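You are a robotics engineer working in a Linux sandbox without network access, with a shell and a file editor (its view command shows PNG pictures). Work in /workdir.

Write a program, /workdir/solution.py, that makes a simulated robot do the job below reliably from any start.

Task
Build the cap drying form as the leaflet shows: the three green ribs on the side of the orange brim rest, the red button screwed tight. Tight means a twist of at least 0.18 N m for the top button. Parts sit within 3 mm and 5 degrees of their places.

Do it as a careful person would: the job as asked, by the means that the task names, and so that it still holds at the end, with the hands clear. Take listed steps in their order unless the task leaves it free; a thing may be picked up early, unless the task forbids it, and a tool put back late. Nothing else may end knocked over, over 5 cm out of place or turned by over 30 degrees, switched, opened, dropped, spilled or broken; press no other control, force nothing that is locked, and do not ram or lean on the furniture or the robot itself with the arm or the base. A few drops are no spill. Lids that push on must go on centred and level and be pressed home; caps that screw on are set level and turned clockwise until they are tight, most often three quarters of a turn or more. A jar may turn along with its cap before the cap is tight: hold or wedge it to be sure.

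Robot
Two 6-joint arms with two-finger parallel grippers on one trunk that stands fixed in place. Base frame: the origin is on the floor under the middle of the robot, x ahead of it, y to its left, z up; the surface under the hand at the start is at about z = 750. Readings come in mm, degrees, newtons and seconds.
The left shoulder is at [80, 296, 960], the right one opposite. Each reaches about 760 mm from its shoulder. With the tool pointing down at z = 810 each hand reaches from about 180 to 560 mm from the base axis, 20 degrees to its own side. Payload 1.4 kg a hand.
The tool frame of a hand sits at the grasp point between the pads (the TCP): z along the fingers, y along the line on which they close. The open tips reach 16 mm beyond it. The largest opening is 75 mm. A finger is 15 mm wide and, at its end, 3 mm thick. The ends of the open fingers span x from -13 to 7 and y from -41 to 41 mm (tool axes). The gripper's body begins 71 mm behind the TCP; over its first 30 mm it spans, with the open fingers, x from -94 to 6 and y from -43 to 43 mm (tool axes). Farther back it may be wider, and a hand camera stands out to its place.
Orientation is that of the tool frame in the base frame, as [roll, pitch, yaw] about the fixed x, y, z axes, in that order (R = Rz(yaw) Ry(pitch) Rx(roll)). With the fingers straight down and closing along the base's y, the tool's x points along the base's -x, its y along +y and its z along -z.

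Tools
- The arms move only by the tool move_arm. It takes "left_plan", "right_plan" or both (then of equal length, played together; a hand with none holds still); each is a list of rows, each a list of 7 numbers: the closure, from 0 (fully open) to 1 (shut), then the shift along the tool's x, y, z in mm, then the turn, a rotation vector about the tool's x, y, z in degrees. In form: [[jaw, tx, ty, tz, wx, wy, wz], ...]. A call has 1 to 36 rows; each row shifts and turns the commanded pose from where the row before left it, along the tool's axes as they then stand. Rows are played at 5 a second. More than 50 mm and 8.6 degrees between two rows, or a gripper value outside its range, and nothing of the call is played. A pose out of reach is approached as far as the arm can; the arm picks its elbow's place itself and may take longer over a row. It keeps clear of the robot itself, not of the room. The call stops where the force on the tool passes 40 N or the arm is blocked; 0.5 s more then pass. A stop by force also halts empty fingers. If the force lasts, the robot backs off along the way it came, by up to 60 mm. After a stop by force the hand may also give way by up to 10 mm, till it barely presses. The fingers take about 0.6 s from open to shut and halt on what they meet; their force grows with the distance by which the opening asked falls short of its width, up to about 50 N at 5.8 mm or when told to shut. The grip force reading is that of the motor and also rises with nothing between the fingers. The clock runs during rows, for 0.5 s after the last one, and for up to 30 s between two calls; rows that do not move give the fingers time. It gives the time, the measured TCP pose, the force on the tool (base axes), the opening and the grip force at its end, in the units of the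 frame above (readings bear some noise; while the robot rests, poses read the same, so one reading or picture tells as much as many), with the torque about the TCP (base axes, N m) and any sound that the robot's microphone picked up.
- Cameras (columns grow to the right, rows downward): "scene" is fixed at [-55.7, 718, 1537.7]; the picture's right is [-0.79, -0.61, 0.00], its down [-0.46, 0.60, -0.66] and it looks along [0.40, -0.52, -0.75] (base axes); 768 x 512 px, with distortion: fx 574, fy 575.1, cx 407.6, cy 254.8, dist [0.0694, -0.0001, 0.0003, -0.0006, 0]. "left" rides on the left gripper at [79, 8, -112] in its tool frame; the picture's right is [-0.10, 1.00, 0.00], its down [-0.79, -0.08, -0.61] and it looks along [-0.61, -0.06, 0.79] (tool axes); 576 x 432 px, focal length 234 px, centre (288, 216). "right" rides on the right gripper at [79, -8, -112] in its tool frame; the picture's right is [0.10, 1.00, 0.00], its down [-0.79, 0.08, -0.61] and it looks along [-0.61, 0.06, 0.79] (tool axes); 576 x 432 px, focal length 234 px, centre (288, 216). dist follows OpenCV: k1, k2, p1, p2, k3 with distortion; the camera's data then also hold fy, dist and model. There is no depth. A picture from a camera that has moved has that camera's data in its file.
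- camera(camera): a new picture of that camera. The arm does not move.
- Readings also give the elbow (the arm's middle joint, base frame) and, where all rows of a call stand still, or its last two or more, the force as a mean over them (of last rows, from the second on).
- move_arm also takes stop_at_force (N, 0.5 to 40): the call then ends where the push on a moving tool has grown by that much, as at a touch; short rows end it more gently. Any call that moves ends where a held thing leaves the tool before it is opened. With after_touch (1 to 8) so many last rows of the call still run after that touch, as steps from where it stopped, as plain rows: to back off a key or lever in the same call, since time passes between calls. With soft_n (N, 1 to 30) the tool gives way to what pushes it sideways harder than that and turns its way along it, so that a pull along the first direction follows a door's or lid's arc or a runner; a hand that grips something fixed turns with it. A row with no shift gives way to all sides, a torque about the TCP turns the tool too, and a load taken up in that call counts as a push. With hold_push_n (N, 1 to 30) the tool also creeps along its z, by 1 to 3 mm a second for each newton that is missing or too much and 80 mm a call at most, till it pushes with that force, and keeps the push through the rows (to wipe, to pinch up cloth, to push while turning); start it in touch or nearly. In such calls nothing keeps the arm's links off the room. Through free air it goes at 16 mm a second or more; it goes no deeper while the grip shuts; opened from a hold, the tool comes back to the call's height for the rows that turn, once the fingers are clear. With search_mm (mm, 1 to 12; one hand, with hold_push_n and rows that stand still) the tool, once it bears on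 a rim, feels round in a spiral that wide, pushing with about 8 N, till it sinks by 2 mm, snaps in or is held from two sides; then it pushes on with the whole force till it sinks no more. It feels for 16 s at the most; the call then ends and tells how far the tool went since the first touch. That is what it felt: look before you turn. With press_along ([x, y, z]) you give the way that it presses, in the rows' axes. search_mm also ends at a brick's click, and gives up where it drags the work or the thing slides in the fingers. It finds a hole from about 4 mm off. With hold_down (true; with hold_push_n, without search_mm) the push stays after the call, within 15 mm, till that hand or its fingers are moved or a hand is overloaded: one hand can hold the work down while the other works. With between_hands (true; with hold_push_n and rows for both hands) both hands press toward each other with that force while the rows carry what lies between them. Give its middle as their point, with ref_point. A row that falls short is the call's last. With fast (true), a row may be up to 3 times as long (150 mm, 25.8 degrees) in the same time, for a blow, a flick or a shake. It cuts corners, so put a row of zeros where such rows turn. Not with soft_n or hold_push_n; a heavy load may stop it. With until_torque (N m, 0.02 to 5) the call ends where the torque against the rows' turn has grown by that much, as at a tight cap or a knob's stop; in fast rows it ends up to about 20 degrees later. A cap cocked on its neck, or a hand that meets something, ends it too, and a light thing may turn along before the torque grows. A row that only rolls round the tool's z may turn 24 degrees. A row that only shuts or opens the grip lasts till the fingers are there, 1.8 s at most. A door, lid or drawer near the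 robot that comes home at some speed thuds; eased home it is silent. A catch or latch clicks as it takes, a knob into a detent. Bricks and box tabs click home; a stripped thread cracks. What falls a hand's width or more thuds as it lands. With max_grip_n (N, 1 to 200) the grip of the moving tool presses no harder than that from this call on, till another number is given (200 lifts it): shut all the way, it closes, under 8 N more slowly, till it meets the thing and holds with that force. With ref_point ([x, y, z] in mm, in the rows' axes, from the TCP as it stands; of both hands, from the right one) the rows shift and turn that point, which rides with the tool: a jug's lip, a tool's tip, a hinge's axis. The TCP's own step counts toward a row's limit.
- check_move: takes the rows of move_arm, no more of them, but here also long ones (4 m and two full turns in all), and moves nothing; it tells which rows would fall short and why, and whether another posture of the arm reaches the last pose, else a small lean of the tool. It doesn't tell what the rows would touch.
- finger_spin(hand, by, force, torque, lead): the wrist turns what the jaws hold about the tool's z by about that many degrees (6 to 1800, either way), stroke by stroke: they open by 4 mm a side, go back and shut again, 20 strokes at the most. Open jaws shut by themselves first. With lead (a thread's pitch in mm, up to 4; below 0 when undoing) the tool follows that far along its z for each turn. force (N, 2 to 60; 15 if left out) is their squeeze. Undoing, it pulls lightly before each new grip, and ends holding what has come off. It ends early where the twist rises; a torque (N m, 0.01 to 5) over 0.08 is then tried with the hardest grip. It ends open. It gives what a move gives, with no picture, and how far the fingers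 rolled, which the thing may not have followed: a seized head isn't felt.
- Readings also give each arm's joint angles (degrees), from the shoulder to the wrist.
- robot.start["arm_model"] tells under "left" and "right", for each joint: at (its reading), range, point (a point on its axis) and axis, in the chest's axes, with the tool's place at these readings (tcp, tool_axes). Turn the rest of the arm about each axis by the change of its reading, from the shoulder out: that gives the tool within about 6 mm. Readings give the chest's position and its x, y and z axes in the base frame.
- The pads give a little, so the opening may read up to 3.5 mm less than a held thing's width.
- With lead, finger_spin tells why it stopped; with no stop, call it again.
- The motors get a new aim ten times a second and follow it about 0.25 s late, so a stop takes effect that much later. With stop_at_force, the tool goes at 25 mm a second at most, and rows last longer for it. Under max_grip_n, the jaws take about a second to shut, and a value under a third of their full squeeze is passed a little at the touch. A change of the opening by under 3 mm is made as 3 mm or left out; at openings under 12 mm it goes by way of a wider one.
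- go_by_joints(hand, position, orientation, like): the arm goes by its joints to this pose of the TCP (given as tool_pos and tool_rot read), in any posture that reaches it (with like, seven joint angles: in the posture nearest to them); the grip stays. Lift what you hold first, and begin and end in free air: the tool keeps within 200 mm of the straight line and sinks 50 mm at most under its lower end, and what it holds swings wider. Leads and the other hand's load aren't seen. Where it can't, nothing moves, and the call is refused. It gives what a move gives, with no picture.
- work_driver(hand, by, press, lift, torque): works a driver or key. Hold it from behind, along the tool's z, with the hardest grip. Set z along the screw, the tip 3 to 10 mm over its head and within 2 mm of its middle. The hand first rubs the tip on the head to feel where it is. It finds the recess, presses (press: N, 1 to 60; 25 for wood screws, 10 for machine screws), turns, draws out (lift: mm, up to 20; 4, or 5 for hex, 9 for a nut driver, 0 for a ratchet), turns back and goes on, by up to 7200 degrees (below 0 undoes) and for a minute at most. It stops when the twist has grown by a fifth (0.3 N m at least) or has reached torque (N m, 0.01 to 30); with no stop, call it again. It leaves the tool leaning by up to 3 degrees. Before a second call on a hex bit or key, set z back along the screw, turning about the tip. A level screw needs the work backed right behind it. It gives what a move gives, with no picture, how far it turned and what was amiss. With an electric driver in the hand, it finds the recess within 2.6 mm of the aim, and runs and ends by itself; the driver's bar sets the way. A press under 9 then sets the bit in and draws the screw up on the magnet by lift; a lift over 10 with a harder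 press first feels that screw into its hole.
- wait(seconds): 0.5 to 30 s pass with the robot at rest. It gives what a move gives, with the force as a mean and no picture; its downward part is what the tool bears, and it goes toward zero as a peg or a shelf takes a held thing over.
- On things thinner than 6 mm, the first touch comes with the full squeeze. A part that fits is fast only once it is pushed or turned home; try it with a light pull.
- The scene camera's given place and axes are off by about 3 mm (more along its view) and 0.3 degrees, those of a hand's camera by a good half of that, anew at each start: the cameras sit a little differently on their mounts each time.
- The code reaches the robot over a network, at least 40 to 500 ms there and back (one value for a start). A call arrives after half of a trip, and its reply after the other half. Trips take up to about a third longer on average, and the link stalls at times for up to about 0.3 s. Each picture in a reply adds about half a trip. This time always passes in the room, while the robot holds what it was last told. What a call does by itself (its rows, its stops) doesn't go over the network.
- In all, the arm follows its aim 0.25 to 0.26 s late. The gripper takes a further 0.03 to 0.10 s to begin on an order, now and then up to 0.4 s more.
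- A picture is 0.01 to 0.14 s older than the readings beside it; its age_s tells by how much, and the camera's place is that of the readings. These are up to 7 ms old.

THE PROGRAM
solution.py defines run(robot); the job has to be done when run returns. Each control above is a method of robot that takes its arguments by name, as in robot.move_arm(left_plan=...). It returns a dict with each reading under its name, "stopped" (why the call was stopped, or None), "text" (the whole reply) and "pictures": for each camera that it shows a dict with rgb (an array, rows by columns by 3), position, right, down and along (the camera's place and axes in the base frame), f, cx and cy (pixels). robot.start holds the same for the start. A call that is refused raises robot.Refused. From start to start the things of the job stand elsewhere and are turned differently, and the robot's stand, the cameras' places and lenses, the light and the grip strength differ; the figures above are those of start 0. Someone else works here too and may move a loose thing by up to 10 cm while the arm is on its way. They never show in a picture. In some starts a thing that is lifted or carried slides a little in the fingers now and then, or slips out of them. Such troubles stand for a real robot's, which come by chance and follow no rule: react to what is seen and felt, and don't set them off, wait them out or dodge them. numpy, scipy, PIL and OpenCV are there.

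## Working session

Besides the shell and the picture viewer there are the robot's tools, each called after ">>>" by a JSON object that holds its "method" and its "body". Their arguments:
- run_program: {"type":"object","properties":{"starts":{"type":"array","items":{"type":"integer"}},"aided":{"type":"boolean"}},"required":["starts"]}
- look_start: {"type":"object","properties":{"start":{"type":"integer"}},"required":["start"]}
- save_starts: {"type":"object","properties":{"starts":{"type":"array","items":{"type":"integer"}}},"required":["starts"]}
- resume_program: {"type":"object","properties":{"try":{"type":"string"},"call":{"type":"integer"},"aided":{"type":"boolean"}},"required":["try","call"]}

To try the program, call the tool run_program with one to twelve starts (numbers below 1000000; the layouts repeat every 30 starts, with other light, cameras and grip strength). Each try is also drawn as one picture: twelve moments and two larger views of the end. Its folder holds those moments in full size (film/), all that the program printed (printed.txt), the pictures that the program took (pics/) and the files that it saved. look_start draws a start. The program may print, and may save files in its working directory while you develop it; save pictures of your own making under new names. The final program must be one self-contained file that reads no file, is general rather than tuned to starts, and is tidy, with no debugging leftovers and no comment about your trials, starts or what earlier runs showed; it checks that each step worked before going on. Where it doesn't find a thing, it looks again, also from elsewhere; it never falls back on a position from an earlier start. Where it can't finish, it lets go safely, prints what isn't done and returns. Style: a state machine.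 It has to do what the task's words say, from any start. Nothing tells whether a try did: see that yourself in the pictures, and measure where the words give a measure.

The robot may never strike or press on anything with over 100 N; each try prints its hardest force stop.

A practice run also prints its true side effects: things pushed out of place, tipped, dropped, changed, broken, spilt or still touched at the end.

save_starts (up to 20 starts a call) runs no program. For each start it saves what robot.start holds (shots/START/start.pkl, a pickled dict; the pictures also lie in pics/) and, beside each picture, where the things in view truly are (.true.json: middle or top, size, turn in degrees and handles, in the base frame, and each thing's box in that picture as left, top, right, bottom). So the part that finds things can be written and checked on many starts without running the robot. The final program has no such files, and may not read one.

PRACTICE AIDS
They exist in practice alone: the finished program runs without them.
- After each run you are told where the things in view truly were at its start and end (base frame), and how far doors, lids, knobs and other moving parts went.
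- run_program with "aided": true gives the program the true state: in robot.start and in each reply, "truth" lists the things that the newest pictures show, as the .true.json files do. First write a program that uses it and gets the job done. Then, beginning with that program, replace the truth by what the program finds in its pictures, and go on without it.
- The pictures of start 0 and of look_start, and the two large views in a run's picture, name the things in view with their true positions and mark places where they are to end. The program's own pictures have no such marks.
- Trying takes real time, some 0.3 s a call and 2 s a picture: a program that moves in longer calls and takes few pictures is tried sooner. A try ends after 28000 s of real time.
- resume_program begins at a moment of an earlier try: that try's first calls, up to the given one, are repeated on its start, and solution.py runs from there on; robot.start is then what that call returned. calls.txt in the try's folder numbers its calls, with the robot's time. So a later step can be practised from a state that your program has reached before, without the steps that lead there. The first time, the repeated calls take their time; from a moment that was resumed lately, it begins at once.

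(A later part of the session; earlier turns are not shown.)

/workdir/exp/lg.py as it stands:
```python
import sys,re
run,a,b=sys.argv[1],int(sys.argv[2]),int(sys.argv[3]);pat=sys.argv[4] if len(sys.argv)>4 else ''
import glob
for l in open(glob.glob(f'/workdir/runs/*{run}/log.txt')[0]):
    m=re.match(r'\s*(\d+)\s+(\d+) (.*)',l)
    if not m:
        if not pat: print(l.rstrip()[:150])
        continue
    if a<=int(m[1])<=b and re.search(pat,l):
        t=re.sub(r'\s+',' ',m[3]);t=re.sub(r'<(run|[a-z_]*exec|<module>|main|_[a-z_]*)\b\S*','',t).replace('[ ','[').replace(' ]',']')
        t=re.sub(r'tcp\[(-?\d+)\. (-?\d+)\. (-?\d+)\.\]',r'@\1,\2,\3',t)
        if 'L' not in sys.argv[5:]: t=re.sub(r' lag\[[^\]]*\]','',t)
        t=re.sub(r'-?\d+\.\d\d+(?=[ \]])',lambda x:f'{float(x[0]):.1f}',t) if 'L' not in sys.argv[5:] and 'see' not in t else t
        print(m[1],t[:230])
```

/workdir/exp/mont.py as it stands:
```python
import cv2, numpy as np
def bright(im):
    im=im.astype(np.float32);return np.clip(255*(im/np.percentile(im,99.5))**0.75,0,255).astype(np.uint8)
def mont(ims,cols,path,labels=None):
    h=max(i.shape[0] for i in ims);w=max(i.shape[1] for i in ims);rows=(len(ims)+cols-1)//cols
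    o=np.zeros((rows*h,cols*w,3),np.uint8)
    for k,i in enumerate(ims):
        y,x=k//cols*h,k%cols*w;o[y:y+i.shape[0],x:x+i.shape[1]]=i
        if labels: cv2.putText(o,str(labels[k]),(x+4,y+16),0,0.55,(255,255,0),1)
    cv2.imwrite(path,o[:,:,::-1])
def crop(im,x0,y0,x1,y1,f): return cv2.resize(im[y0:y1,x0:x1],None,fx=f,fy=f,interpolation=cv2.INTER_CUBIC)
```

```bash
cd /workdir; cat src/40_world.py src/10_math.py
```

```text
# ---------------------------------------------------------------- the estimate of the world

MIN_EDGE_POINTS, MAX_SURPRISE = 12, 6.0
EDGE_NOISE, EDGE_BIAS, EDGE_COUNT = 0.4, 0.15, 40

# An arm's errors: six joint offsets, the wrist's sag, a shift of its base and the slack in its first gear.
ARM_SPREAD = np.array([0.7, 0.5, 0.5, 2.8, 1.6, 3.5, 0.3, 1.8, 1.8, 2.2, 0.08])
ARM_MEAN = np.array([0, 0, 0, 0, 0, 0, 0.35, 0, 0, -1.3, 0])
DRIFT_SPREAD, DRIFT_LENGTH = np.array([0.7, 0.7, 0.7, 0.22, 0.22, 0.22]), 25.0
WRIST_MASSES = [(3, 0.45, [20, 0, -50]), (4, 0.4, [0, 0, 0]), (5, 0.7, [-5, 0, -70])]


def error_terms(hand, q):
    """How the true joint angles differ from the readings for each of the arm's errors."""
    frames, terms = chain(hand, q), np.eye(6, len(ARM_SPREAD))
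    forward = unit(-SIDE[hand] * q[0])
    terms[3, 6] = sum(0.00981 * mass * (apply(frames[k], centre) - frames[3][:3, 3]) @ forward
                      for k, mass, centre in WRIST_MASSES)
    terms[0, 10] = 1
    return terms


@functools.lru_cache(maxsize=None)
def base_terms(hand):
    """How the arm's base seems shifted for each of its errors; the readings are nearly true ahead of the shoulder."""
    q = ik(hand, tool(arm_base(hand) + [340, 0, -110], 0, 0))
    terms = np.eye(3, len(ARM_SPREAD), 7)
    terms[:, :7] = -jacobian(hand, chain(hand, q))[:3] @ error_terms(hand, q)[:, :7]
    return terms


def spatial(T):
    """Maps a small local shift and turn (mm, degrees) of the frame T to a twist about the origin."""
    R, G = T[:3, :3], np.zeros((6, 6))
    G[:3, :3] = R
    G[3:, 3:] = np.radians(R)
    G[:3, 3:] = np.cross(T[:3, 3], G[3:, 3:].T).T
    return G


def visible(picture, C, points, occluders):
    shown = np.ones(len(points), bool)
    for owner, F, solid, margin in occluders:
        back = inv(F)
        eye = apply(back, C[:3, 3])
        if shown.any() and (owner != picture.name or solid.distance(eye[None])[0] > 5):
            shown[shown] = ~solid.hides(eye, apply(back, points[shown]), margin)
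    return shown


Fit = collections.namedtuple('Fit', 'score surprise count state gained')


class Edges:
    """The points of a thing's edges that a camera should see."""


class World:
    """Kalman filter over the things' poses, the arms' errors and the cameras' mounts."""

    def __init__(self, reply):
        self.block, self.x, self.P = {}, np.zeros(0), np.zeros((0, 0))
        self.parent, self.base = {}, {}
        self.joints, self.width, self.mount, self.shape = {}, {}, {}, {}
        self.add('scene', [2.5, 2.5, 5, 0.25, 0.25, 0.25])
        for hand in SIDE:
            self.add(hand + ' arm', ARM_SPREAD)
            self.x[self.block[hand + ' arm']] = ARM_MEAN
            self.add(hand + ' drift', DRIFT_SPREAD)
            self.add(hand + ' mount', [1.5, 1.5, 2.5, 0.2, 0.2, 0.2])
            self.mount[hand] = inv(read_pose(reply, hand)) @ Picture(hand, reply['pictures'][hand]).given
        self.follow(reply)

    def add(self, name, spread):
        """Starts a part of the state afresh."""
        if name not in self.block:
            n, m = len(self.x), len(spread)
            self.block[name] = slice(n, n + m)
            self.x, self.P = np.pad(self.x, (0, m)), np.pad(self.P, (0, m))
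        b = self.block[name]
        self.x[b], self.P[b, :], self.P[:, b] = 0, 0, 0
        self.P[b, b] = np.diag(np.square(spread, dtype=float))

    def loosen(self, name, spread, frame=None):
        """Adds doubt about where a thing is: in its own axes, or about the origin and in the axes of a frame."""
        A = np.eye(6) if frame is None else np.linalg.solve(spatial(self.pose(name)), spatial(frame))
        self.P[self.block[name], self.block[name]] += A @ np.diag(np.square(spread, dtype=float)) @ A.T

    def put(self, name, pose, spread, parent=None, shape=None):
        """Sets where a thing is believed to be, and what it moves with."""
        self.parent[name], self.shape[name] = parent, shape or shape_of(name)
        self.base[name] = pose if parent is None else inv(self.pose(parent)) @ pose
        self.add(name, spread)

    def rebase(self, name, parent, turn_=np.eye(4)):
        """Makes a thing move with another from now on, and keeps what is known of it. Its frame may be turned."""
        pose, G = self.pose(name) @ turn_, self.twists(name) - (0 if parent is None else self.twists(parent))
        M = np.eye(len(self.x))
        M[self.block[name]] = np.linalg.solve(spatial(pose), G)
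        self.parent[name], self.base[name] = parent, pose if parent is None else inv(self.pose(parent)) @ pose
        self.x[self.block[name]], self.P = 0, M @ self.P @ M.T

    def confine(self, name, other, pose, frame, spread):
        """Takes in that another thing holds this one at the pose, within the spread about and along a frame's axes."""
        G = np.linalg.solve(spatial(frame), self.twists(name) - self.twists(other))
        gain = np.linalg.solve(G @ self.P @ G.T + np.diag(np.square(spread)), G @ self.P).T
        self.x = self.x + gain @ to_vec(inv(frame) @ pose @ inv(self.pose(name)) @ frame)
        self.P = self.P - gain @ G @ self.P

    def twin(self):
        """A copy to try things on."""
        twin = copy.copy(self)
        vars(twin).update({key: value.copy() for key, value in vars(self).items()})
        return twin

    def forget(self, name):
        for child in [child for child in self.parent if self.parent[child] == name]:
            self.forget(child)
        self.parent.pop(name, None)

    def fade(self, block, keep, spread):
        self.x[block] *= keep
        self.P[block, :] *= keep
        self.P[:, block] *= keep
        self.P[block, block] += np.diag(np.square(spread) * (1 - keep * keep))

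    def follow(self, reply, moved=None):
        """Takes in new readings after a hand has moved."""
        for hand in SIDE:
            self.turn_joints(hand, read_joints(reply, hand), hand == moved)
            self.width[hand] = reply[hand + '_gripper_width']

    def turn_joints(self, hand, q, shaken=True):
        """The part of a hand's error that its model misses fades as it travels."""
        keep = math.exp(-np.linalg.norm(q - self.joints.get(hand, q)) / DRIFT_LENGTH)
        self.fade(self.block[hand + ' drift'], keep, DRIFT_SPREAD)
        if shaken:
            self.fade(slice(self.block[hand + ' arm'].stop - 1, self.block[hand + ' arm'].stop), 0.5, ARM_SPREAD[-1:])
        self.joints[hand] = q

    def reading_for(self, hand, T):
        """The joint readings at which the tool truly has this pose, or None."""
        asked = T
        for _ in range(3):
            q = ik(hand, asked)
            if q is None:
                return None
            asked = asked @ inv(self.true_tool(hand, q)) @ T
        return ik(hand, asked)

    def holder(self, name):
        """The hand or the loose thing that the named thing moves with in the end."""
        return name if self.parent.get(name) is None else self.holder(self.parent[name])

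    def true_chain(self, hand, q):
        errors = self.x[self.block[hand + ' arm']]
        shift = tr(base_terms(hand) @ errors)
        return [shift @ F for F in chain(hand, q + error_terms(hand, q) @ errors)]

    def true_tool(self, hand, q):
        return self.true_chain(hand, q)[-1] @ from_vec(self.x[self.block[hand + ' drift']])

    def pose(self, name):
        if name in SIDE:
            return self.true_tool(name, self.joints[name])
        T = self.base[name] @ from_vec(self.x[self.block[name]])
        return T if self.parent[name] is None else self.pose(self.parent[name]) @ T

    def twists(self, name):
        """How the named frame moves with the state."""
        if name in SIDE:
            G, frames = np.zeros((6, len(self.x))), self.true_chain(name, self.joints[name])
            axes = np.radians(joint_axes(name, frames))
            per_joint = np.c_[np.cross([F[:3, 3] for F in frames[:6]], axes), axes].T
            G[:, self.block[name + ' arm']] = per_joint @ error_terms(name, self.joints[name])
            G[:3, self.block[name + ' arm']] += base_terms(name)
            G[:, self.block[name + ' drift']] = spatial(frames[-1])
            return G
        G = np.zeros((6, len(self.x))) if self.parent[name] is None else self.twists(self.parent[name])
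        G[:, self.block[name]] += spatial(self.pose(name))
        return G

    def camera(self, picture):
        """The camera's pose, and how it moves with the state."""
        if picture.name in SIDE:
            b, G = self.block[picture.name + ' mount'], self.twists(picture.name)
            C = self.pose(picture.name) @ self.mount[picture.name] @ from_vec(self.x[b])
        else:
            b, G = self.block['scene'], np.zeros((6, len(self.x)))
            C = picture.given @ from_vec(self.x[b])
        G[:, b] += spatial(C)
        return C, G

    def doubt(self, name, other, frame):
        """The covariance of a thing's pose relative to another, about the origin and in the axes of a frame."""
        G = np.linalg.solve(spatial(frame), self.twists(name) - self.twists(other))
        return G @ self.P @ G.T

    def occluders(self):
        """(name, pose, solid, margin) of all that can hide something."""
        out = [('shelf', np.eye(4), SHELF, 0.0)]
        for name in self.parent:
            T = self.pose(name)
            out += [(name, T, solid, -0.4) for solid in self.shape[name].solids]
        for hand in SIDE:
            frames, T = self.true_chain(hand, self.joints[hand]), self.pose(hand)
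            out += [(hand, T @ place, solid, 1.5) for place, solid in hand_solids(hand, self.width[hand])]
            out += [(hand, frames[k], solid, 3.0) for k, solid in LINKS]
        return out

    @staticmethod
    def edges(shape, T, picture, C, occluders):
        """The edge points of a shape at the pose T that the camera at C should see."""
        sight = normalised(apply(inv(T), C[:3, 3]) - shape.points)
        first, second = (shape.first * sight).sum(1), (shape.second * sight).sum(1)
        outline = (first > 0) != (second > 0)
        pick = np.flatnonzero(outline | (shape.sharp & (first > 0) & (second > 0)))
        local = inv(C) @ T
        X = apply(local, shape.points[pick])
        pixel = picture.project(X)
        tangent = picture.project(X + 0.1 * shape.along[pick] @ local[:3, :3].T) - pixel
        span = np.linalg.norm(tangent, axis=1) * 10 * shape.length[pick]
        keep = (X[:, 2] > 25) & picture.inside(pixel) & (np.diff(np.floor(np.cumsum(span) / 2.5), prepend=0) > 0)
        pick, X, pixel, tangent = pick[keep], X[keep], pixel[keep], tangent[keep]
        world = apply(C, X)
        shown = visible(picture, C, world, occluders)
        edges = Edges()
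        pick, X, edges.pixel, edges.world = pick[shown], X[shown], pixel[shown], world[shown]
        normal = normalised(tangent[shown][:, ::-1] * [1, -1])
        rim = np.where((np.abs(shape.first[pick, 2]) < 0.5)[:, None], shape.first[pick], shape.second[pick])
        outward = np.where(shape.hole[pick, None], rim, shape.first[pick] + shape.second[pick])
        bulge = picture.project(X + 0.1 * outward @ local[:3, :3].T) - edges.pixel
        edges.normal = normal * np.where((bulge * normal).sum(1) < 0, -1, 1)[:, None]
        edges.index, edges.paint, edges.bounding = pick, shape.paint[pick], (outline | shape.hole)[pick]
        flow = np.stack([np.c_[np.tile(axis, (len(X), 1)), -(X[:, :2] @ axis) / X[:, 2]] / X[:, 2:] @ C[:3, :3].T
                         for axis in np.diag(picture.focal)], 1)
        edges.flow = np.dstack([flow, np.cross(edges.world[:, None], flow)])
        edges.jacobian = np.einsum('ij,ijk->ik', edges.normal, edges.flow)
        return edges

    def view(self, picture, name):
        """The thing's edges in the picture, and how it moves relative to the camera with the state."""
        C, camera = self.camera(picture)
        return self.edges(self.shape[name], self.pose(name), picture, C, self.occluders()), self.twists(name) - camera

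    def starts(self, picture, edges, G):
        """Likely displacements of the edge points, from a coarse search as wide as the estimate's doubt."""
        values, vectors = np.linalg.eigh(G @ self.P @ G.T)
        modes = edges.flow @ (vectors * np.sqrt(values.clip(0)))
        doubt = np.sqrt((modes ** 2).sum(-1)).max()
        if doubt < 1.2:
            return [np.zeros(2)], doubt
        u, sizes, _ = np.linalg.svd((modes - modes.mean(0)).reshape(-1, 6), full_matrices=False)
        warps = [np.zeros_like(edges.pixel)]
        for mode in (u * sizes).T[:2].reshape(2, -1, 2):
            size = np.sqrt((mode ** 2).sum(1).mean())
            if size > 1.2:
                warps = [warp + share * mode for warp in warps
                         for share in ((0, -0.8, 0.8, -1.7, 1.7) if size > 3 else (0, -1.3, 1.3))]
        reach = 2 * math.ceil(min(3 * np.sqrt((modes.mean(0) ** 2).sum(-1)).max() + 1, 44) / 2)
        return picture.best_shifts(edges, reach, warps, 3), doubt

    def refine(self, picture, name, edges, G, shift, spreads):
        """Fits the edges from one start, changing nothing."""
        start = self.x.copy()
        for spread in spreads:
            offset, quality = picture.measure(edges, shift, spread)
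            J = np.c_[edges.jacobian, edges.bounding]
            target = offset + edges.jacobian @ G @ (self.x - start)
            miss = offset - (edges.normal * shift).sum(1)
            PG = self.P @ G.T
            prior = np.pad(G @ PG, (0, 1))
            prior[6, 6] = EDGE_BIAS ** 2
            for scale in (spread, 0.5 * spread, 0.4 * spread):
                weight = quality / (1 + (miss / scale) ** 2) ** 2
                weight = weight / EDGE_NOISE ** 2 / (1 + weight.sum() / EDGE_COUNT)
                H = J.T @ (weight[:, None] * J)
                gain = np.linalg.solve(np.eye(7) + H @ prior, np.c_[H, J.T @ (weight * target)])
                miss = target - J @ prior @ gain[:, 7]
            score = float((np.minimum(quality / 0.25, 1) * np.exp(-0.5 * (miss / 0.7) ** 2)).mean())
            self.x = start + PG @ gain[:6, 7]
            (edges, G), shift = self.view(picture, name), np.zeros(2)
            if len(edges.index) < MIN_EDGE_POINTS:
                score = 0.0
                break
        state, self.x = self.x, start
        surprise = math.sqrt(max(gain[:6, 7] @ prior[:6, :6] @ gain[:6, 7], 0))
        return Fit(score if surprise < MAX_SURPRISE else 0.0, surprise, len(miss), state, PG @ gain[:6, :6] @ PG.T)

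    def fit(self, picture, name, near=False):
        """The best fit of a thing to the picture, or None if too little of it is in view.
        With near, it is looked for only within a few pixels."""
        edges, G = self.view(picture, name)
        if len(edges.index) < MIN_EDGE_POINTS:
            return None
        shifts, doubt = (picture.best_shifts(edges, 4, [np.zeros(2)], 1), 3) if near else self.starts(picture, edges, G)
        spreads = (3.0, 2.0, 1.5, 1.0, 1.0) if doubt > 2.5 else (1.5, 1.0, 1.0)
        fits = [self.refine(picture, name, edges, G, shift, spreads) for shift in shifts or [np.zeros(2)]]
        return max(fits, key=lambda fit: fit.score - 0.005 * fit.surprise ** 2)

    def foresee(self, picture, names):
        """Lessens the doubt as much as good fits of these things to such a picture would."""
        (C, camera), occluders = self.camera(picture), self.occluders()
        for name in names:
            edges = self.edges(self.shape[name], self.pose(name), picture, C, occluders)
            if len(edges.index) >= 2 * MIN_EDGE_POINTS:
                G, J = self.twists(name) - camera, np.c_[edges.jacobian, edges.bounding]
                PG, H = self.P @ G.T, J.T @ J / EDGE_NOISE ** 2 / (2 + len(J) / EDGE_COUNT)
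                prior = np.pad(G @ PG, (0, 1))
                prior[6, 6] = EDGE_BIAS ** 2
                self.P = self.P - PG @ np.linalg.solve(np.eye(7) + H @ prior, H)[:6, :6] @ PG.T

    def accept(self, fit):
        self.x, self.P = fit.state, self.P - (fit.gained + fit.gained.T) / 2

# ---------------------------------------------------------------- frames and kinematics

SIDE = {'left': 1, 'right': -1}
OTHER = {'left': 'right', 'right': 'left'}
JOINT_LO = np.array([-148., -88, 24, -88, 2, -118])
JOINT_HI = np.array([173., 118, 175, 88, 178, 118])
FLIP = np.diag([-1., 1, -1, 1])
FOREARM, FOREARM_BEND = np.hypot(245, 60), np.degrees(np.arctan2(60, 245))


def turn(i, j, deg):
    c, s = math.cos(math.radians(deg)), math.sin(math.radians(deg))
    T = np.eye(4)
    T[i, i], T[i, j], T[j, i], T[j, j] = c, -s, s, c
    return T


def rx(deg):
    return turn(1, 2, deg)


def ry(deg):
    return turn(2, 0, deg)


def rz(deg):
    return turn(0, 1, deg)


def tr(*p):
    T = np.eye(4)
    T[:3, 3] = p[0] if len(p) == 1 else p
    return T


def inv(T):
    out = np.eye(4)
    out[:3, :3] = T[:3, :3].T
    out[:3, 3] = -T[:3, :3].T @ T[:3, 3]
    return out


def apply(T, points):
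    return np.asarray(points, float) @ T[:3, :3].T + T[:3, 3]


def to_vec(T):
    """A pose as shift (mm) and rotation vector (degrees)."""
    return np.r_[T[:3, 3], Rotation.from_matrix(T[:3, :3]).as_rotvec(degrees=True)]


def from_vec(v):
    T = tr(v[:3])
    T[:3, :3] = cv2.Rodrigues(np.radians(np.asarray(v[3:], float)))[0]
    return T


def blend(A, B, share):
    T = A @ from_vec(np.r_[0, 0, 0, to_vec(inv(A) @ B)[3:] * share])
    T[:3, 3] = A[:3, 3] + share * (B[:3, 3] - A[:3, 3])
    return T


def wrap(deg, period=360):
    return (deg + period / 2) % period - period / 2


def heading(v):
    return math.degrees(math.atan2(v[1], v[0]))


def yaw(T):
    return heading(T[:3, 0])


def lean(T):
    return math.degrees(math.acos(min(1.0, T[2, 2])))


def unit(deg):
    return np.array([math.cos(math.radians(deg)), math.sin(math.radians(deg)), 0])


def tool(position, azimuth, tilt):
    """Tool pose with level jaws; the fingers point down, tilted forward towards the azimuth."""
    return tr(position) @ rz(azimuth) @ ry(-tilt) @ FLIP


def arm_base(hand):
    return np.array([60., 300 * SIDE[hand], 960])


def bearing(hand, point):
    return heading(np.asarray(point)[:2] - arm_base(hand)[:2])


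def chain(hand, q):
    """Frames of the six joints (each turns about its JOINT_AXES axis) and of the tool."""
    s = SIDE[hand]
    frames = [tr(arm_base(hand)) @ rz(-s * q[0])]
    for link in (tr(20, 0, 0) @ ry(q[1]), tr(0, 0, 264) @ ry(q[2] - 90), tr(245, 0, 60) @ ry(q[3] - 90),
                 tr(0, 0, -74) @ rx(s * (q[4] - 90)), rz(s * q[5]), tr(-44, 0, -166.3) @ FLIP):
        frames.append(frames[-1] @ link)
    return frames


def joint_axes(hand, frames):
    s = SIDE[hand]
    return np.array([sign * F[:3, k] for F, k, sign in zip(frames, (2, 1, 1, 1, 0, 2), (-s, 1, 1, 1, s, s))])


def jacobian(hand, frames):
    """The tool's shift (mm) and turn (degrees), in base axes, for a degree of each joint."""
    axes = joint_axes(hand, frames)
    return np.c_[np.cross(np.radians(axes), [frames[6][:3, 3] - F[:3, 3] for F in frames[:6]]), axes].T


def fk(hand, q):
    return chain(hand, q)[-1]


def ik(hand, T):
    """Joint angles (elbow up) for a tool pose, or None if the pose lies beyond the arm's length."""
    s = SIDE[hand]
    wrist = T[:3, 3] - 166.3 * T[:3, 2] - 44 * T[:3, 0] - arm_base(hand)
    azimuth = heading(wrist)
    M = rz(-azimuth) @ T @ FLIP
    pitch = math.atan2(M[0, 2], M[2, 2])
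    r = math.hypot(wrist[0], wrist[1]) - 20 + 74 * math.sin(pitch)
    z = wrist[2] + 74 * math.cos(pitch)
    c = (r * r + z * z - 264 ** 2 - FOREARM ** 2) / (2 * 264 * FOREARM)
    if abs(c) > 1:
        return None
    bend = math.acos(c)
    shoulder = math.degrees(math.atan2(r, z) - math.atan2(FOREARM * math.sin(bend), 264 + FOREARM * c))
    elbow = math.degrees(bend) + FOREARM_BEND
    swing = math.degrees(math.asin(np.clip(-M[1, 2], -1, 1)))
    return np.array([-s * azimuth, shoulder, elbow, math.degrees(pitch) - shoulder - elbow + 180,
                     90 + s * swing, s * math.degrees(math.atan2(M[1, 0], M[1, 1]))])


def joint_margin(q):
    return -99.0 if q is None else float(min((q - JOINT_LO).min(), (JOINT_HI - q).min()))


def read_pose(reply, hand):
    T = tr(reply[hand + '_tool_pos'])
    T[:3, :3] = Rotation.from_euler('xyz', reply[hand + '_tool_rot'], degrees=True).as_matrix()
    return T


def read_joints(reply, hand):
    """The joint readings, made finer with the help of the tool's pose."""
    q = np.array(reply[hand + '_joint angles'])[[0, 1, 3, 4, 5, 6]]
    frames, T = chain(hand, q), read_pose(reply, hand)
    weight = 1 / np.array([0.07, 0.07, 0.07, 0.04, 0.04, 0.04])
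    J = jacobian(hand, frames) * weight[:, None]
    miss = np.r_[T[:3, 3] - frames[6][:3, 3], to_vec(T @ inv(frames[6]))[3:]] * weight
    return q + np.linalg.solve(J.T @ J + np.eye(6) / 0.035 ** 2, J.T @ miss)
```

```bash
cd /workdir; cat exp/tail.py exp/sm.sh exp/ld.py; ls exp
```

```text
# ======================= development tail
import os, pickle, sys, time, traceback
np.set_printoptions(precision=2, suppress=True, linewidth=200)
cv2.setNumThreads(1)
class Proxy:
    def __init__(s, robot, n=0): s._r, s.n, s.clock, s.start, s.Refused, s.truth = robot, n, 0, robot.start, robot.Refused, None
    def __getattr__(s, k):
        f = getattr(s._r, k)
        def g(**a):
            try: r = f(**a)
            except s.Refused as e: log('REFUSED', k, e); raise
            s.n += 1; s.clock = r.get('clock', s.clock); s.truth = r.get('truth', s.truth)
            t = r['text']
            if k not in ('camera', 'move_arm') or r.get('stopped') or any(w in t for w in ('sound', 'heard', 'thud', 'click', 'crack', 'reach')) :
                log('  TEXT', k, r.get('stopped'), ' | '.join(l for l in t.split('\n') if not l.startswith(('left_', 'right_', 'chest', 'clock')))[:400])
            return r
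        return g
LOG = open('log.txt', 'w'); MOVES = open('moves.pkl', 'wb'); R = None; J = None
def log(*a): print(f'{R.n:4d} {R.clock:5.0f}', *a, file=LOG, flush=True)
def rel():
    m, w = J.move, J.world
    if not m or m.parent not in w.parent or m.name not in w.parent or np.abs(J.offset()[:2]).max() > 30: return ''
    return f" rel{J.offset()}"
def who():
    f, out = sys._getframe(2), []
    while f and len(out) < 2:
        if f.f_code.co_name in ('g', 'run'): break
        if f.f_code.co_name not in ('guide', 'send', 'follow', 'travel_to', 'look', 'relax', '<lambda>'): out.append(f.f_code.co_name)
        f = f.f_back
    return '<'.join(out)
_send = Arm.send
def send(s, aims, **o):
    a0, q0, aims = s.aim.copy(), s.joints.copy(), list(aims)
    r = _send(s, aims, **o)
    pickle.dump(dict(n=R.n, hand=s.hand, who=who(), a0=a0, q0=q0, aims=np.array(aims), q=s.joints, stop=r, F=s.reply[s.hand + '_force'], M=s.reply[s.hand + '_torque'], held=[n for n in s.world.parent if s.world.parent[n] == s.hand], w=s.world.width[s.hand]), MOVES); MOVES.flush()
    log(f"{s.hand[0]} {who()} n{len(aims)} tcp{s.pose[:3, 3].round(0)} lag{s.aim - s.joints - s.bias} F{np.array(s.reply[s.hand + '_force'])} w{s.world.width[s.hand]}" + (f' M{s.twist}' if 'tighten' in who() else '') + rel(), r or '')
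    return r
Arm.send = send
def overlay(w, pic, names):
    raw = pic.raw; im = np.clip(255 * (raw / np.percentile(raw, 99.5)) ** 0.75, 0, 255).astype(np.uint8); f = 2
    im = cv2.resize(im, None, fx=f, fy=f, interpolation=cv2.INTER_CUBIC); C = w.camera(pic)[0]; oc = w.occluders()
    for n in names:
        if n not in w.parent: continue
        e = w.edges(w.shape[n], w.pose(n), pic, C, oc)
        if len(e.index) == 0: continue
        off, q = pic.measure(e, np.zeros(2), 1.0)
        for p, o, qq in zip(e.pixel, off, q):
            cv2.circle(im, tuple(np.int32(((p + .5) * f - .5) * 8)), 7, (0, 255, 0) if abs(o) < .8 and qq > .2 else (255, 0, 0), -1, cv2.LINE_AA, 3)
    os.makedirs('ov', exist_ok=True); cv2.imwrite(f'ov/{R.n:04d}.jpg', im[:, :, ::-1], [cv2.IMWRITE_JPEG_QUALITY, 88])
def wdump(w):
    d = {k: v for k, v in vars(w).items() if k != 'shape'}
    d['shape'] = {n: next((k for k, v in SHAPES.items() if v is sh), None) or (sh.rows.astype(np.float32), [x.corners for x in sh.solids]) for n, sh in w.shape.items()}
    return d
_update = Eyes.update
def update(s, pic, names):
    os.makedirs('w', exist_ok=True)
    pickle.dump(dict(world=wdump(s.world), names=list(names), cam=pic.name, raw=cv2.imencode('.png', np.uint8(pic.raw))[1], given=pic.given, focal=pic.focal, centre=pic.centre, dist=pic.dist,
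                     table=np.median(np.vstack(s.table_samples[pic.name] + [np.full((1, 3), 90.)]), 0), truth=R.truth), open(f'w/{R.n:04d}.pkl', 'wb'))
    fits = _update(s, pic, names); overlay(s.world, pic, names)
    log(f"see {pic.name[0]} {who()}", ' '.join(f"{n}:{f.score:.2f}/{f.surprise:.1f}/{f.count}" if f else n + ':-' for n, f in zip(names, fits)) + rel(), f"doubt {J.misfit(s.world):.2f}" if rel() else '')
    return fits
Eyes.update = update
_search = Eyes.search
def search(s, pic, name, *a, **k):
    f = _search(s, pic, name, *a, **k)
    if f: log('  found', name, f'{f.score:.2f}', s.world.pose(name)[:3, 3].round(0), round(yaw(s.world.pose(name)))); overlay(s.world, pic, list(s.world.parent))
    return f
Eyes.search = search
SKIP = ('robot', 'world', 'eyes', 'arms', 'lenses')
def plain(v): return ('Move', tuple(v)) if isinstance(v, Move) else v
def dump(job, state):
    os.makedirs('st', exist_ok=True)
    pickle.dump(dict(world=wdump(job.world), state=state, table=dict(job.eyes.table_samples), votes=job.eyes.votes, job={k: plain(v) for k, v in vars(job).items() if k not in SKIP and k not in STATES},
                     arms={h: {k: v for k, v in vars(a).items() if k not in ('robot', 'world', 'reply')} for h, a in job.arms.items()},
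                     lenses={h: {k: v for k, v in vars(p).items() if k != 'raw'} for h, p in job.lenses.items()}, reply={k: v for k, v in job.arms['left'].reply.items() if k != 'pictures'}), open(f'st/{R.n:04d}.pkl', 'wb'))
def wload(d):
    w = World.__new__(World); vars(w).update(d); w.shape = {n: SHAPES.get(k, SHAPES['board']) if isinstance(k, str) else functools.reduce(Shape.solid, k[1], Shape().extend(k[0])) for n, k in d['shape'].items()}; return w
def restore(robot, d):
    job = Job.__new__(Job); job.robot = robot; job.world = wload(d['world']); job.eyes = Eyes(robot, job.world); job.eyes.table_samples.update(d['table']); job.eyes.votes = d.get('votes', {})
    job.arms = {h: Arm(robot, job.world, h) for h in SIDE}; job.lenses = {}
    for h in SIDE:
        vars(job.arms[h]).update(d['arms'][h]); job.arms[h].reply = d['reply']; p = job.lenses[h] = Picture.__new__(Picture); vars(p).update(d['lenses'][h])
    for k, v in JOB_DEFAULTS().items(): setattr(job, k, v)
    for k, v in d['job'].items(): setattr(job, k, Move(*v[1][:9]) if isinstance(v, tuple) and v[:1] == ('Move',) else v)
    return job
def JOB_DEFAULTS(): return dict(seats={}, inspected=False, moves=collections.Counter())
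def watch_(job, name):
    f = getattr(job, name)
    def g():
        dump(job, name); m = job.move
        log('=== STATE', name, '' if not m else f"{m.name} {m.hand} tilt{math.degrees(math.acos(-m.grasp[2, 2])):.0f} lift{m.lift:.0f} slot{m.slot} cost{m.cost:.1f}", f'cpu{time.process_time():.0f}')
        if STOP(job, name): raise SystemExit
        try: return f()
        except Trouble as e: log('TROUBLE', e); print(R.n, name + ':', e); raise
    g.__name__ = name; setattr(job, name, g)
STATES = 'begin survey take_post drag plan pick carry align insert lower release verify start_thread screw regrip tighten leave_form finish recover inspect give_up'.split()
RESUME = None; FIRST = None
def STOP(job, name): return False
def run(robot):
    global R, J
    R = Proxy(robot, int(RESUME[-8:-4]) if RESUME else 0)
    if RESUME: d = pickle.loads(RESUME_DATA); J = restore(R, d)
    else: J = Job(R)
    for n in STATES:
        if hasattr(J, n): watch_(J, n)
    try: J.run(getattr(J, FIRST or (d['state'] if RESUME else 'begin')))
    except SystemExit: print('stopped by dev')
    except Exception as e:
        log(traceback.format_exc()); print('EXC', repr(e)[:200])
    log('END'); print('end at call', R.n, 'clock', R.clock, f'cpu {time.process_time():.0f}')
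#!/bin/bash
# short dry-run report
cd /workdir; export OMP_NUM_THREADS=1 OPENBLAS_NUM_THREADS=1
python3 exp/smoke.py "$@" > /tmp/smoke.out 2>&1
for k in "$@"; do echo "$k: $(tail -n 1 /tmp/smoke/$k/log.txt) picks $(grep -c 'STATE pick' /tmp/smoke/$k/log.txt) fin $(grep -c 'STATE finish' /tmp/smoke/$k/log.txt) $(grep -h -E 'STATE pick (sleeve|brim|collar)' /tmp/smoke/$k/log.txt | awk '{sub("lift","",$9); if ($9>60) printf "%s:%s ", $6,$9}') $(grep -h -E 'TROUBLE|Error' /tmp/smoke/$k/log.txt | cut -c12-70 | sort | uniq -c | tr '\n' ' ')"; done
# loads src + dev tail helpers
import sys,os,json,pickle,time,glob
sys.path.insert(0,'/workdir/exp')
from mont import *
for f in sorted(glob.glob('/workdir/src/*.py')): exec(compile(open(f).read(),f,'exec'))
_t=open('/workdir/exp/tail.py').read()
exec(_t[_t.index('def wdump'):_t.index('_update = ')]);exec(_t[_t.index('def wload'):_t.index('def watch_')])
exec(open('/workdir/exp/dev.py').read())
np.set_printoptions(precision=2,suppress=True,linewidth=200);cv2.setNumThreads(1)
class Dummy: start={}
def job_at(path):
    d=pickle.load(open(path,'rb'));return restore(Dummy,d)
def pic_at(path):
    d=pickle.load(open(path,'rb'));p=Picture.__new__(Picture);p.name=d['cam'];p.raw=np.float32(cv2.imdecode(d['raw'],1));p.size=np.array(p.raw.shape[1::-1])
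    for k in('given','focal','centre','dist'): setattr(p,k,d[k])
    p.balance(d['table']);return wload(d['world']),p,d
def all_truth(s):
    out=[]
    for c in ('scene','left','right'):
        for t in json.load(open(f'/workdir/shots/{s%30}/pics/000_{c}.true.json'))['things']:
            if not any(u['name']==t['name'] and np.linalg.norm(np.subtract(u['centre'],t['centre']))<3 for u in out): out.append(t)
    return out
def moves_of(d):
    out=[]
    with open(d+'/moves.pkl','rb') as f:
        while True:
            try: out.append(pickle.load(f))
            except Exception: return out
def cutout(w,p,n,r=40,f=4,names=None):
    im=draw(w,p,names or [n],f);c=p.project(apply(inv(w.camera(p)[0])@w.pose(n),w.shape[n].points.mean(0)));x,y=np.int32(np.clip(c,r,p.size-r)*f)
    return im[y-r*f:y+r*f,x-r*f:x+r*f]
G.json
arm.py
arm2.py
armdata.pkl
ba.py
base.py
bf.py
cal1.pkl
cal1.py
cv.py
dev.py
e1.py
e2.py
e3.py
e4.py
fake.py
geo.py
gr.py
ins.py
j1.py
j2.py
j3.py
j4.py
j5.py
j6.py
lay.py
ld.py
lg.py
mo.py
mont.py
ov.py
rect.py
sc.py
slip.py
sm.sh
smoke.py
t1.py
t10.py
t11.py
t12.py
t13.py
t14.py
t15.py
t16.py
t17.py
t18.py
t19.py
t2.py
t20.py
t21.py
t22.py
t23.py
t3.py
t4.py
t5.py
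t6.py
t7.py
t8.py
t9.py
tail.py
tr.py
truth.py
tt.py
tw.py
v1.py
x1.py
x2.py
x3.py
x4.py
```

```bash
cd /workdir; python3 exp/lg.py 020_start40 965 1003 | cut -c1-220 | head -120
```

```text
965 l tighten n1 @387,232,987 F[2. -1.7 0.7] w26.9 M0.1 rel[0.5 0.9 0.4 0.2 -0.1 8.0] 
966 l tighten n1 @387,232,987 F[-0.1 -1.5 0.8] w26.9 M0.1 rel[0.5 0.9 0.3 0.2 -0.1 5.2] 
967 l tighten n1 @387,232,987 F[0.9 -2.1 1.7] w26.9 M0.1 rel[0.5 0.8 0.3 0.1 -0.1 2.2] 
968 l tighten n1 @387,232,987 F[1.4 -2.8 1.6] w26.9 M0.2 rel[0.4 0.7 0.3 0.1 -0.1 -0.5] 
969 l tighten n1 @387,232,987 F[0.1 -1.5 2.] w26.9 M0.2 rel[0.3 0.6 0.3 0.2 0.1 -3.3] 
970 l tighten n1 @387,232,987 F[-1.3 -1.5 -0.2] w26.9 M0.2 rel[0.3 0.6 0.1 0.1 0.1 -6.3] 
971 l tighten n1 @388,233,987 F[-0.4 -0.8 0.1] w26.9 M0.3 rel[0.4 0.7 -0.1 0.1 0.1 -9.1] 
972 l tighten n1 @388,233,987 F[0.4 -3. -0.7] w26.9 M0.3 rel[0.4 0.8 -0.1 0.0 0.1 -11.9] 
973 l tighten n1 @387,233,987 F[1.4 -2.3 0.2] w26.9 M0.3 rel[0.0 0.7 0.0 -0.1 0.1 -14.9] 
974 l tighten n1 @387,233,987 F[0.6 -2.6 0.1] w26.9 M0.4 rel[-0.4 0.7 -0.0 -0.2 -0.0 -17.6] 
975 l tighten n1 @387,233,987 F[-3.5 -2.4 0.1] w26.9 M0.7 rel[-0.7 0.6 -0.1 -0.4 -0.2 -20.5] 
975 === STATE leave_form button left tilt48 lift0 slotNone cost7.7 cpu101
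976 l leave_form n10 @387,233,987 F[0.6 -1.1 -0.7] w26.9 rel[-0.9 0.3 0.1 -0.5 -0.2 -20.5] 
977 l jaws<leave_button n2 @386,233,987 F[0.2 0.2 -0.2] w42.0 rel[-1.3 -0.0 -0.0 -0.5 -0.2 -20.6] 
978 l leave_form n12 @386,231,988 F[1.6 -0.1 0.3] w42.0 rel[-0.1 -0. -0.0 -0.1 -0.0 -20.5] 
979 l withdraw<leave_form n16 @385,233,1031 F[1.3 -0.4 1.2] w42.0 rel[-0.1 -0. -0.0 -0.1 -0.0 -20.5] 
980 see l leave_form green 1:0.85/2.0/26 green 2:0.87/1.9/46 green 3:0.79/2.3/42 yellow 1:0.88/2.2/34 yellow 2:0.82/2.2/33 yellow 3:0.87/0.8/30 yellow 4:- yellow 5:0.63/0.8/21 disc:0.77/0.3/63 button:0.95/2.2/46 rel[0.28
980 === STATE plan button left tilt48 lift0 slotNone cost7.7 cpu101
980 === STATE inspect button left tilt48 lift0 slotNone cost7.7 cpu101
981 l travel<overlook n23 @320,238,1021 F[1.2 -0.3 0.8] w42.0 rel[0.3 0.4 -0.1 -0.2 0.1 -19.9] 
982 see l inspect plate:0.67/1.4/142 green 3:0.79/1.6/72 green 2:0.81/0.7/26 green 1:- yellow 3:0.92/1.7/82 yellow 2:0.90/1.6/75 yellow 5:- yellow 4:- yellow 1:0.92/1.6/29 disc:0.85/0.5/34 button:0.98/0.3/38 rel[0.21 0.3
983 l travel<park n21 @253,429,1051 F[1.1 1.1 0.2] w42.0 rel[0.2 0.4 0.1 -0.4 -0.2 -19.5] 
984 r travel<overlook n29 @300,99,981 F[-0.5 -1.3 -1.1] w16.0 rel[0.2 0.4 0.1 -0.4 -0.2 -19.5] 
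985 see r inspect plate:0.68/0.8/85 green 3:0.89/2.0/64 green 2:0.87/1.9/40 green 1:0.89/0.4/43 yellow 3:0.92/0.8/17 yellow 2:- yellow 5:- yellow 4:- yellow 1:- disc:0.52/0.2/16 button:0.96/0.7/13 rel[-0.12 0.45 0.13 -0.
985 === STATE plan button left tilt48 lift0 slotNone cost7.7 cpu102
985 TROUBLE no way to bring the yellow part to its place
985 === STATE recover cpu102
985 === STATE survey cpu102
986 r travel<park n29 @253,-432,1052 F[-0.2 0. 0.2] w16.0 
987 l travel<overlook n26 @282,247,983 F[0.4 1. 0.] w42.0 
988 see l check_things<survey board:0.95/1.6/59 
988 see l check_things<survey foot:0.78/1.3/75 
988 === STATE plan cpu103
988 TROUBLE no way to bring the yellow part to its place
988 === STATE recover cpu103
988 === STATE survey cpu103
989 l travel<overlook n10 @281,248,984 F[-0.1 -0.2 0.2] w42.0 
990 see l check_things<survey board:0.95/2.5/58 
990 see l check_things<survey foot:0.81/0.5/74 
990 === STATE plan cpu103
990 TROUBLE no way to bring the yellow part to its place
990 === STATE recover cpu103
990 === STATE survey cpu103
991 l travel<overlook n10 @281,248,984 F[0.8 -0.4 1.] w42.0 
992 see l check_things<survey board:0.93/0.5/57 
992 see l check_things<survey foot:0.70/0.1/75 
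992 === STATE plan cpu103
992 TROUBLE no way to bring the yellow part to its place
992 === STATE recover cpu103
992 === STATE survey cpu104
993 l travel<overlook n10 @281,248,984 F[-0.2 -0.3 0.7] w42.0 
994 see l check_things<survey board:0.93/0.5/58 
994 see l check_things<survey foot:0.80/0.5/75 
994 === STATE plan cpu104
994 TROUBLE no way to bring the yellow part to its place
994 === STATE recover cpu104
994 === STATE survey cpu104
995 l travel<overlook n10 @281,248,984 F[0. 0.8 -0.1] w42.0 
996 see l check_things<survey board:0.94/0.4/58 
996 see l check_things<survey foot:0.78/0.3/75 
996 === STATE plan cpu104
996 TROUBLE no way to bring the yellow part to its place
996 === STATE recover cpu104
996 === STATE survey cpu104
997 l travel<overlook n10 @280,248,984 F[-0.3 0.9 0.1] w42.0 
998 see l check_things<survey board:0.95/0.3/58 
998 see l check_things<survey foot:0.78/0.2/75 
998 === STATE plan cpu104
998 TROUBLE no way to bring the yellow part to its place
998 === STATE recover cpu105
998 === STATE survey cpu105
999 l travel<overlook n10 @281,248,983 F[-0.3 -0.4 -0.5] w42.0 
1000 see l check_things<survey board:0.95/0.5/58 
1000 see l check_things<survey foot:0.73/0.3/76 
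1000 === STATE plan cpu105
1000 TROUBLE no way to bring the yellow part to its place
1000 === STATE recover cpu105
1000 === STATE survey cpu105
1001 l travel<overlook n10 @281,248,984 F[0.3 0.6 0.3] w42.0 
1002 see l check_things<survey board:0.94/0.3/58 
1002 see l check_things<survey foot:0.75/0.2/75 
1002 === STATE plan cpu105
1002 TROUBLE no way to bring the yellow part to its place
1002 === STATE give_up cpu105
1003 l travel<park n26 @253,428,1050 F[-0.2 0.6 0.4] w42.0 
1003 END
```

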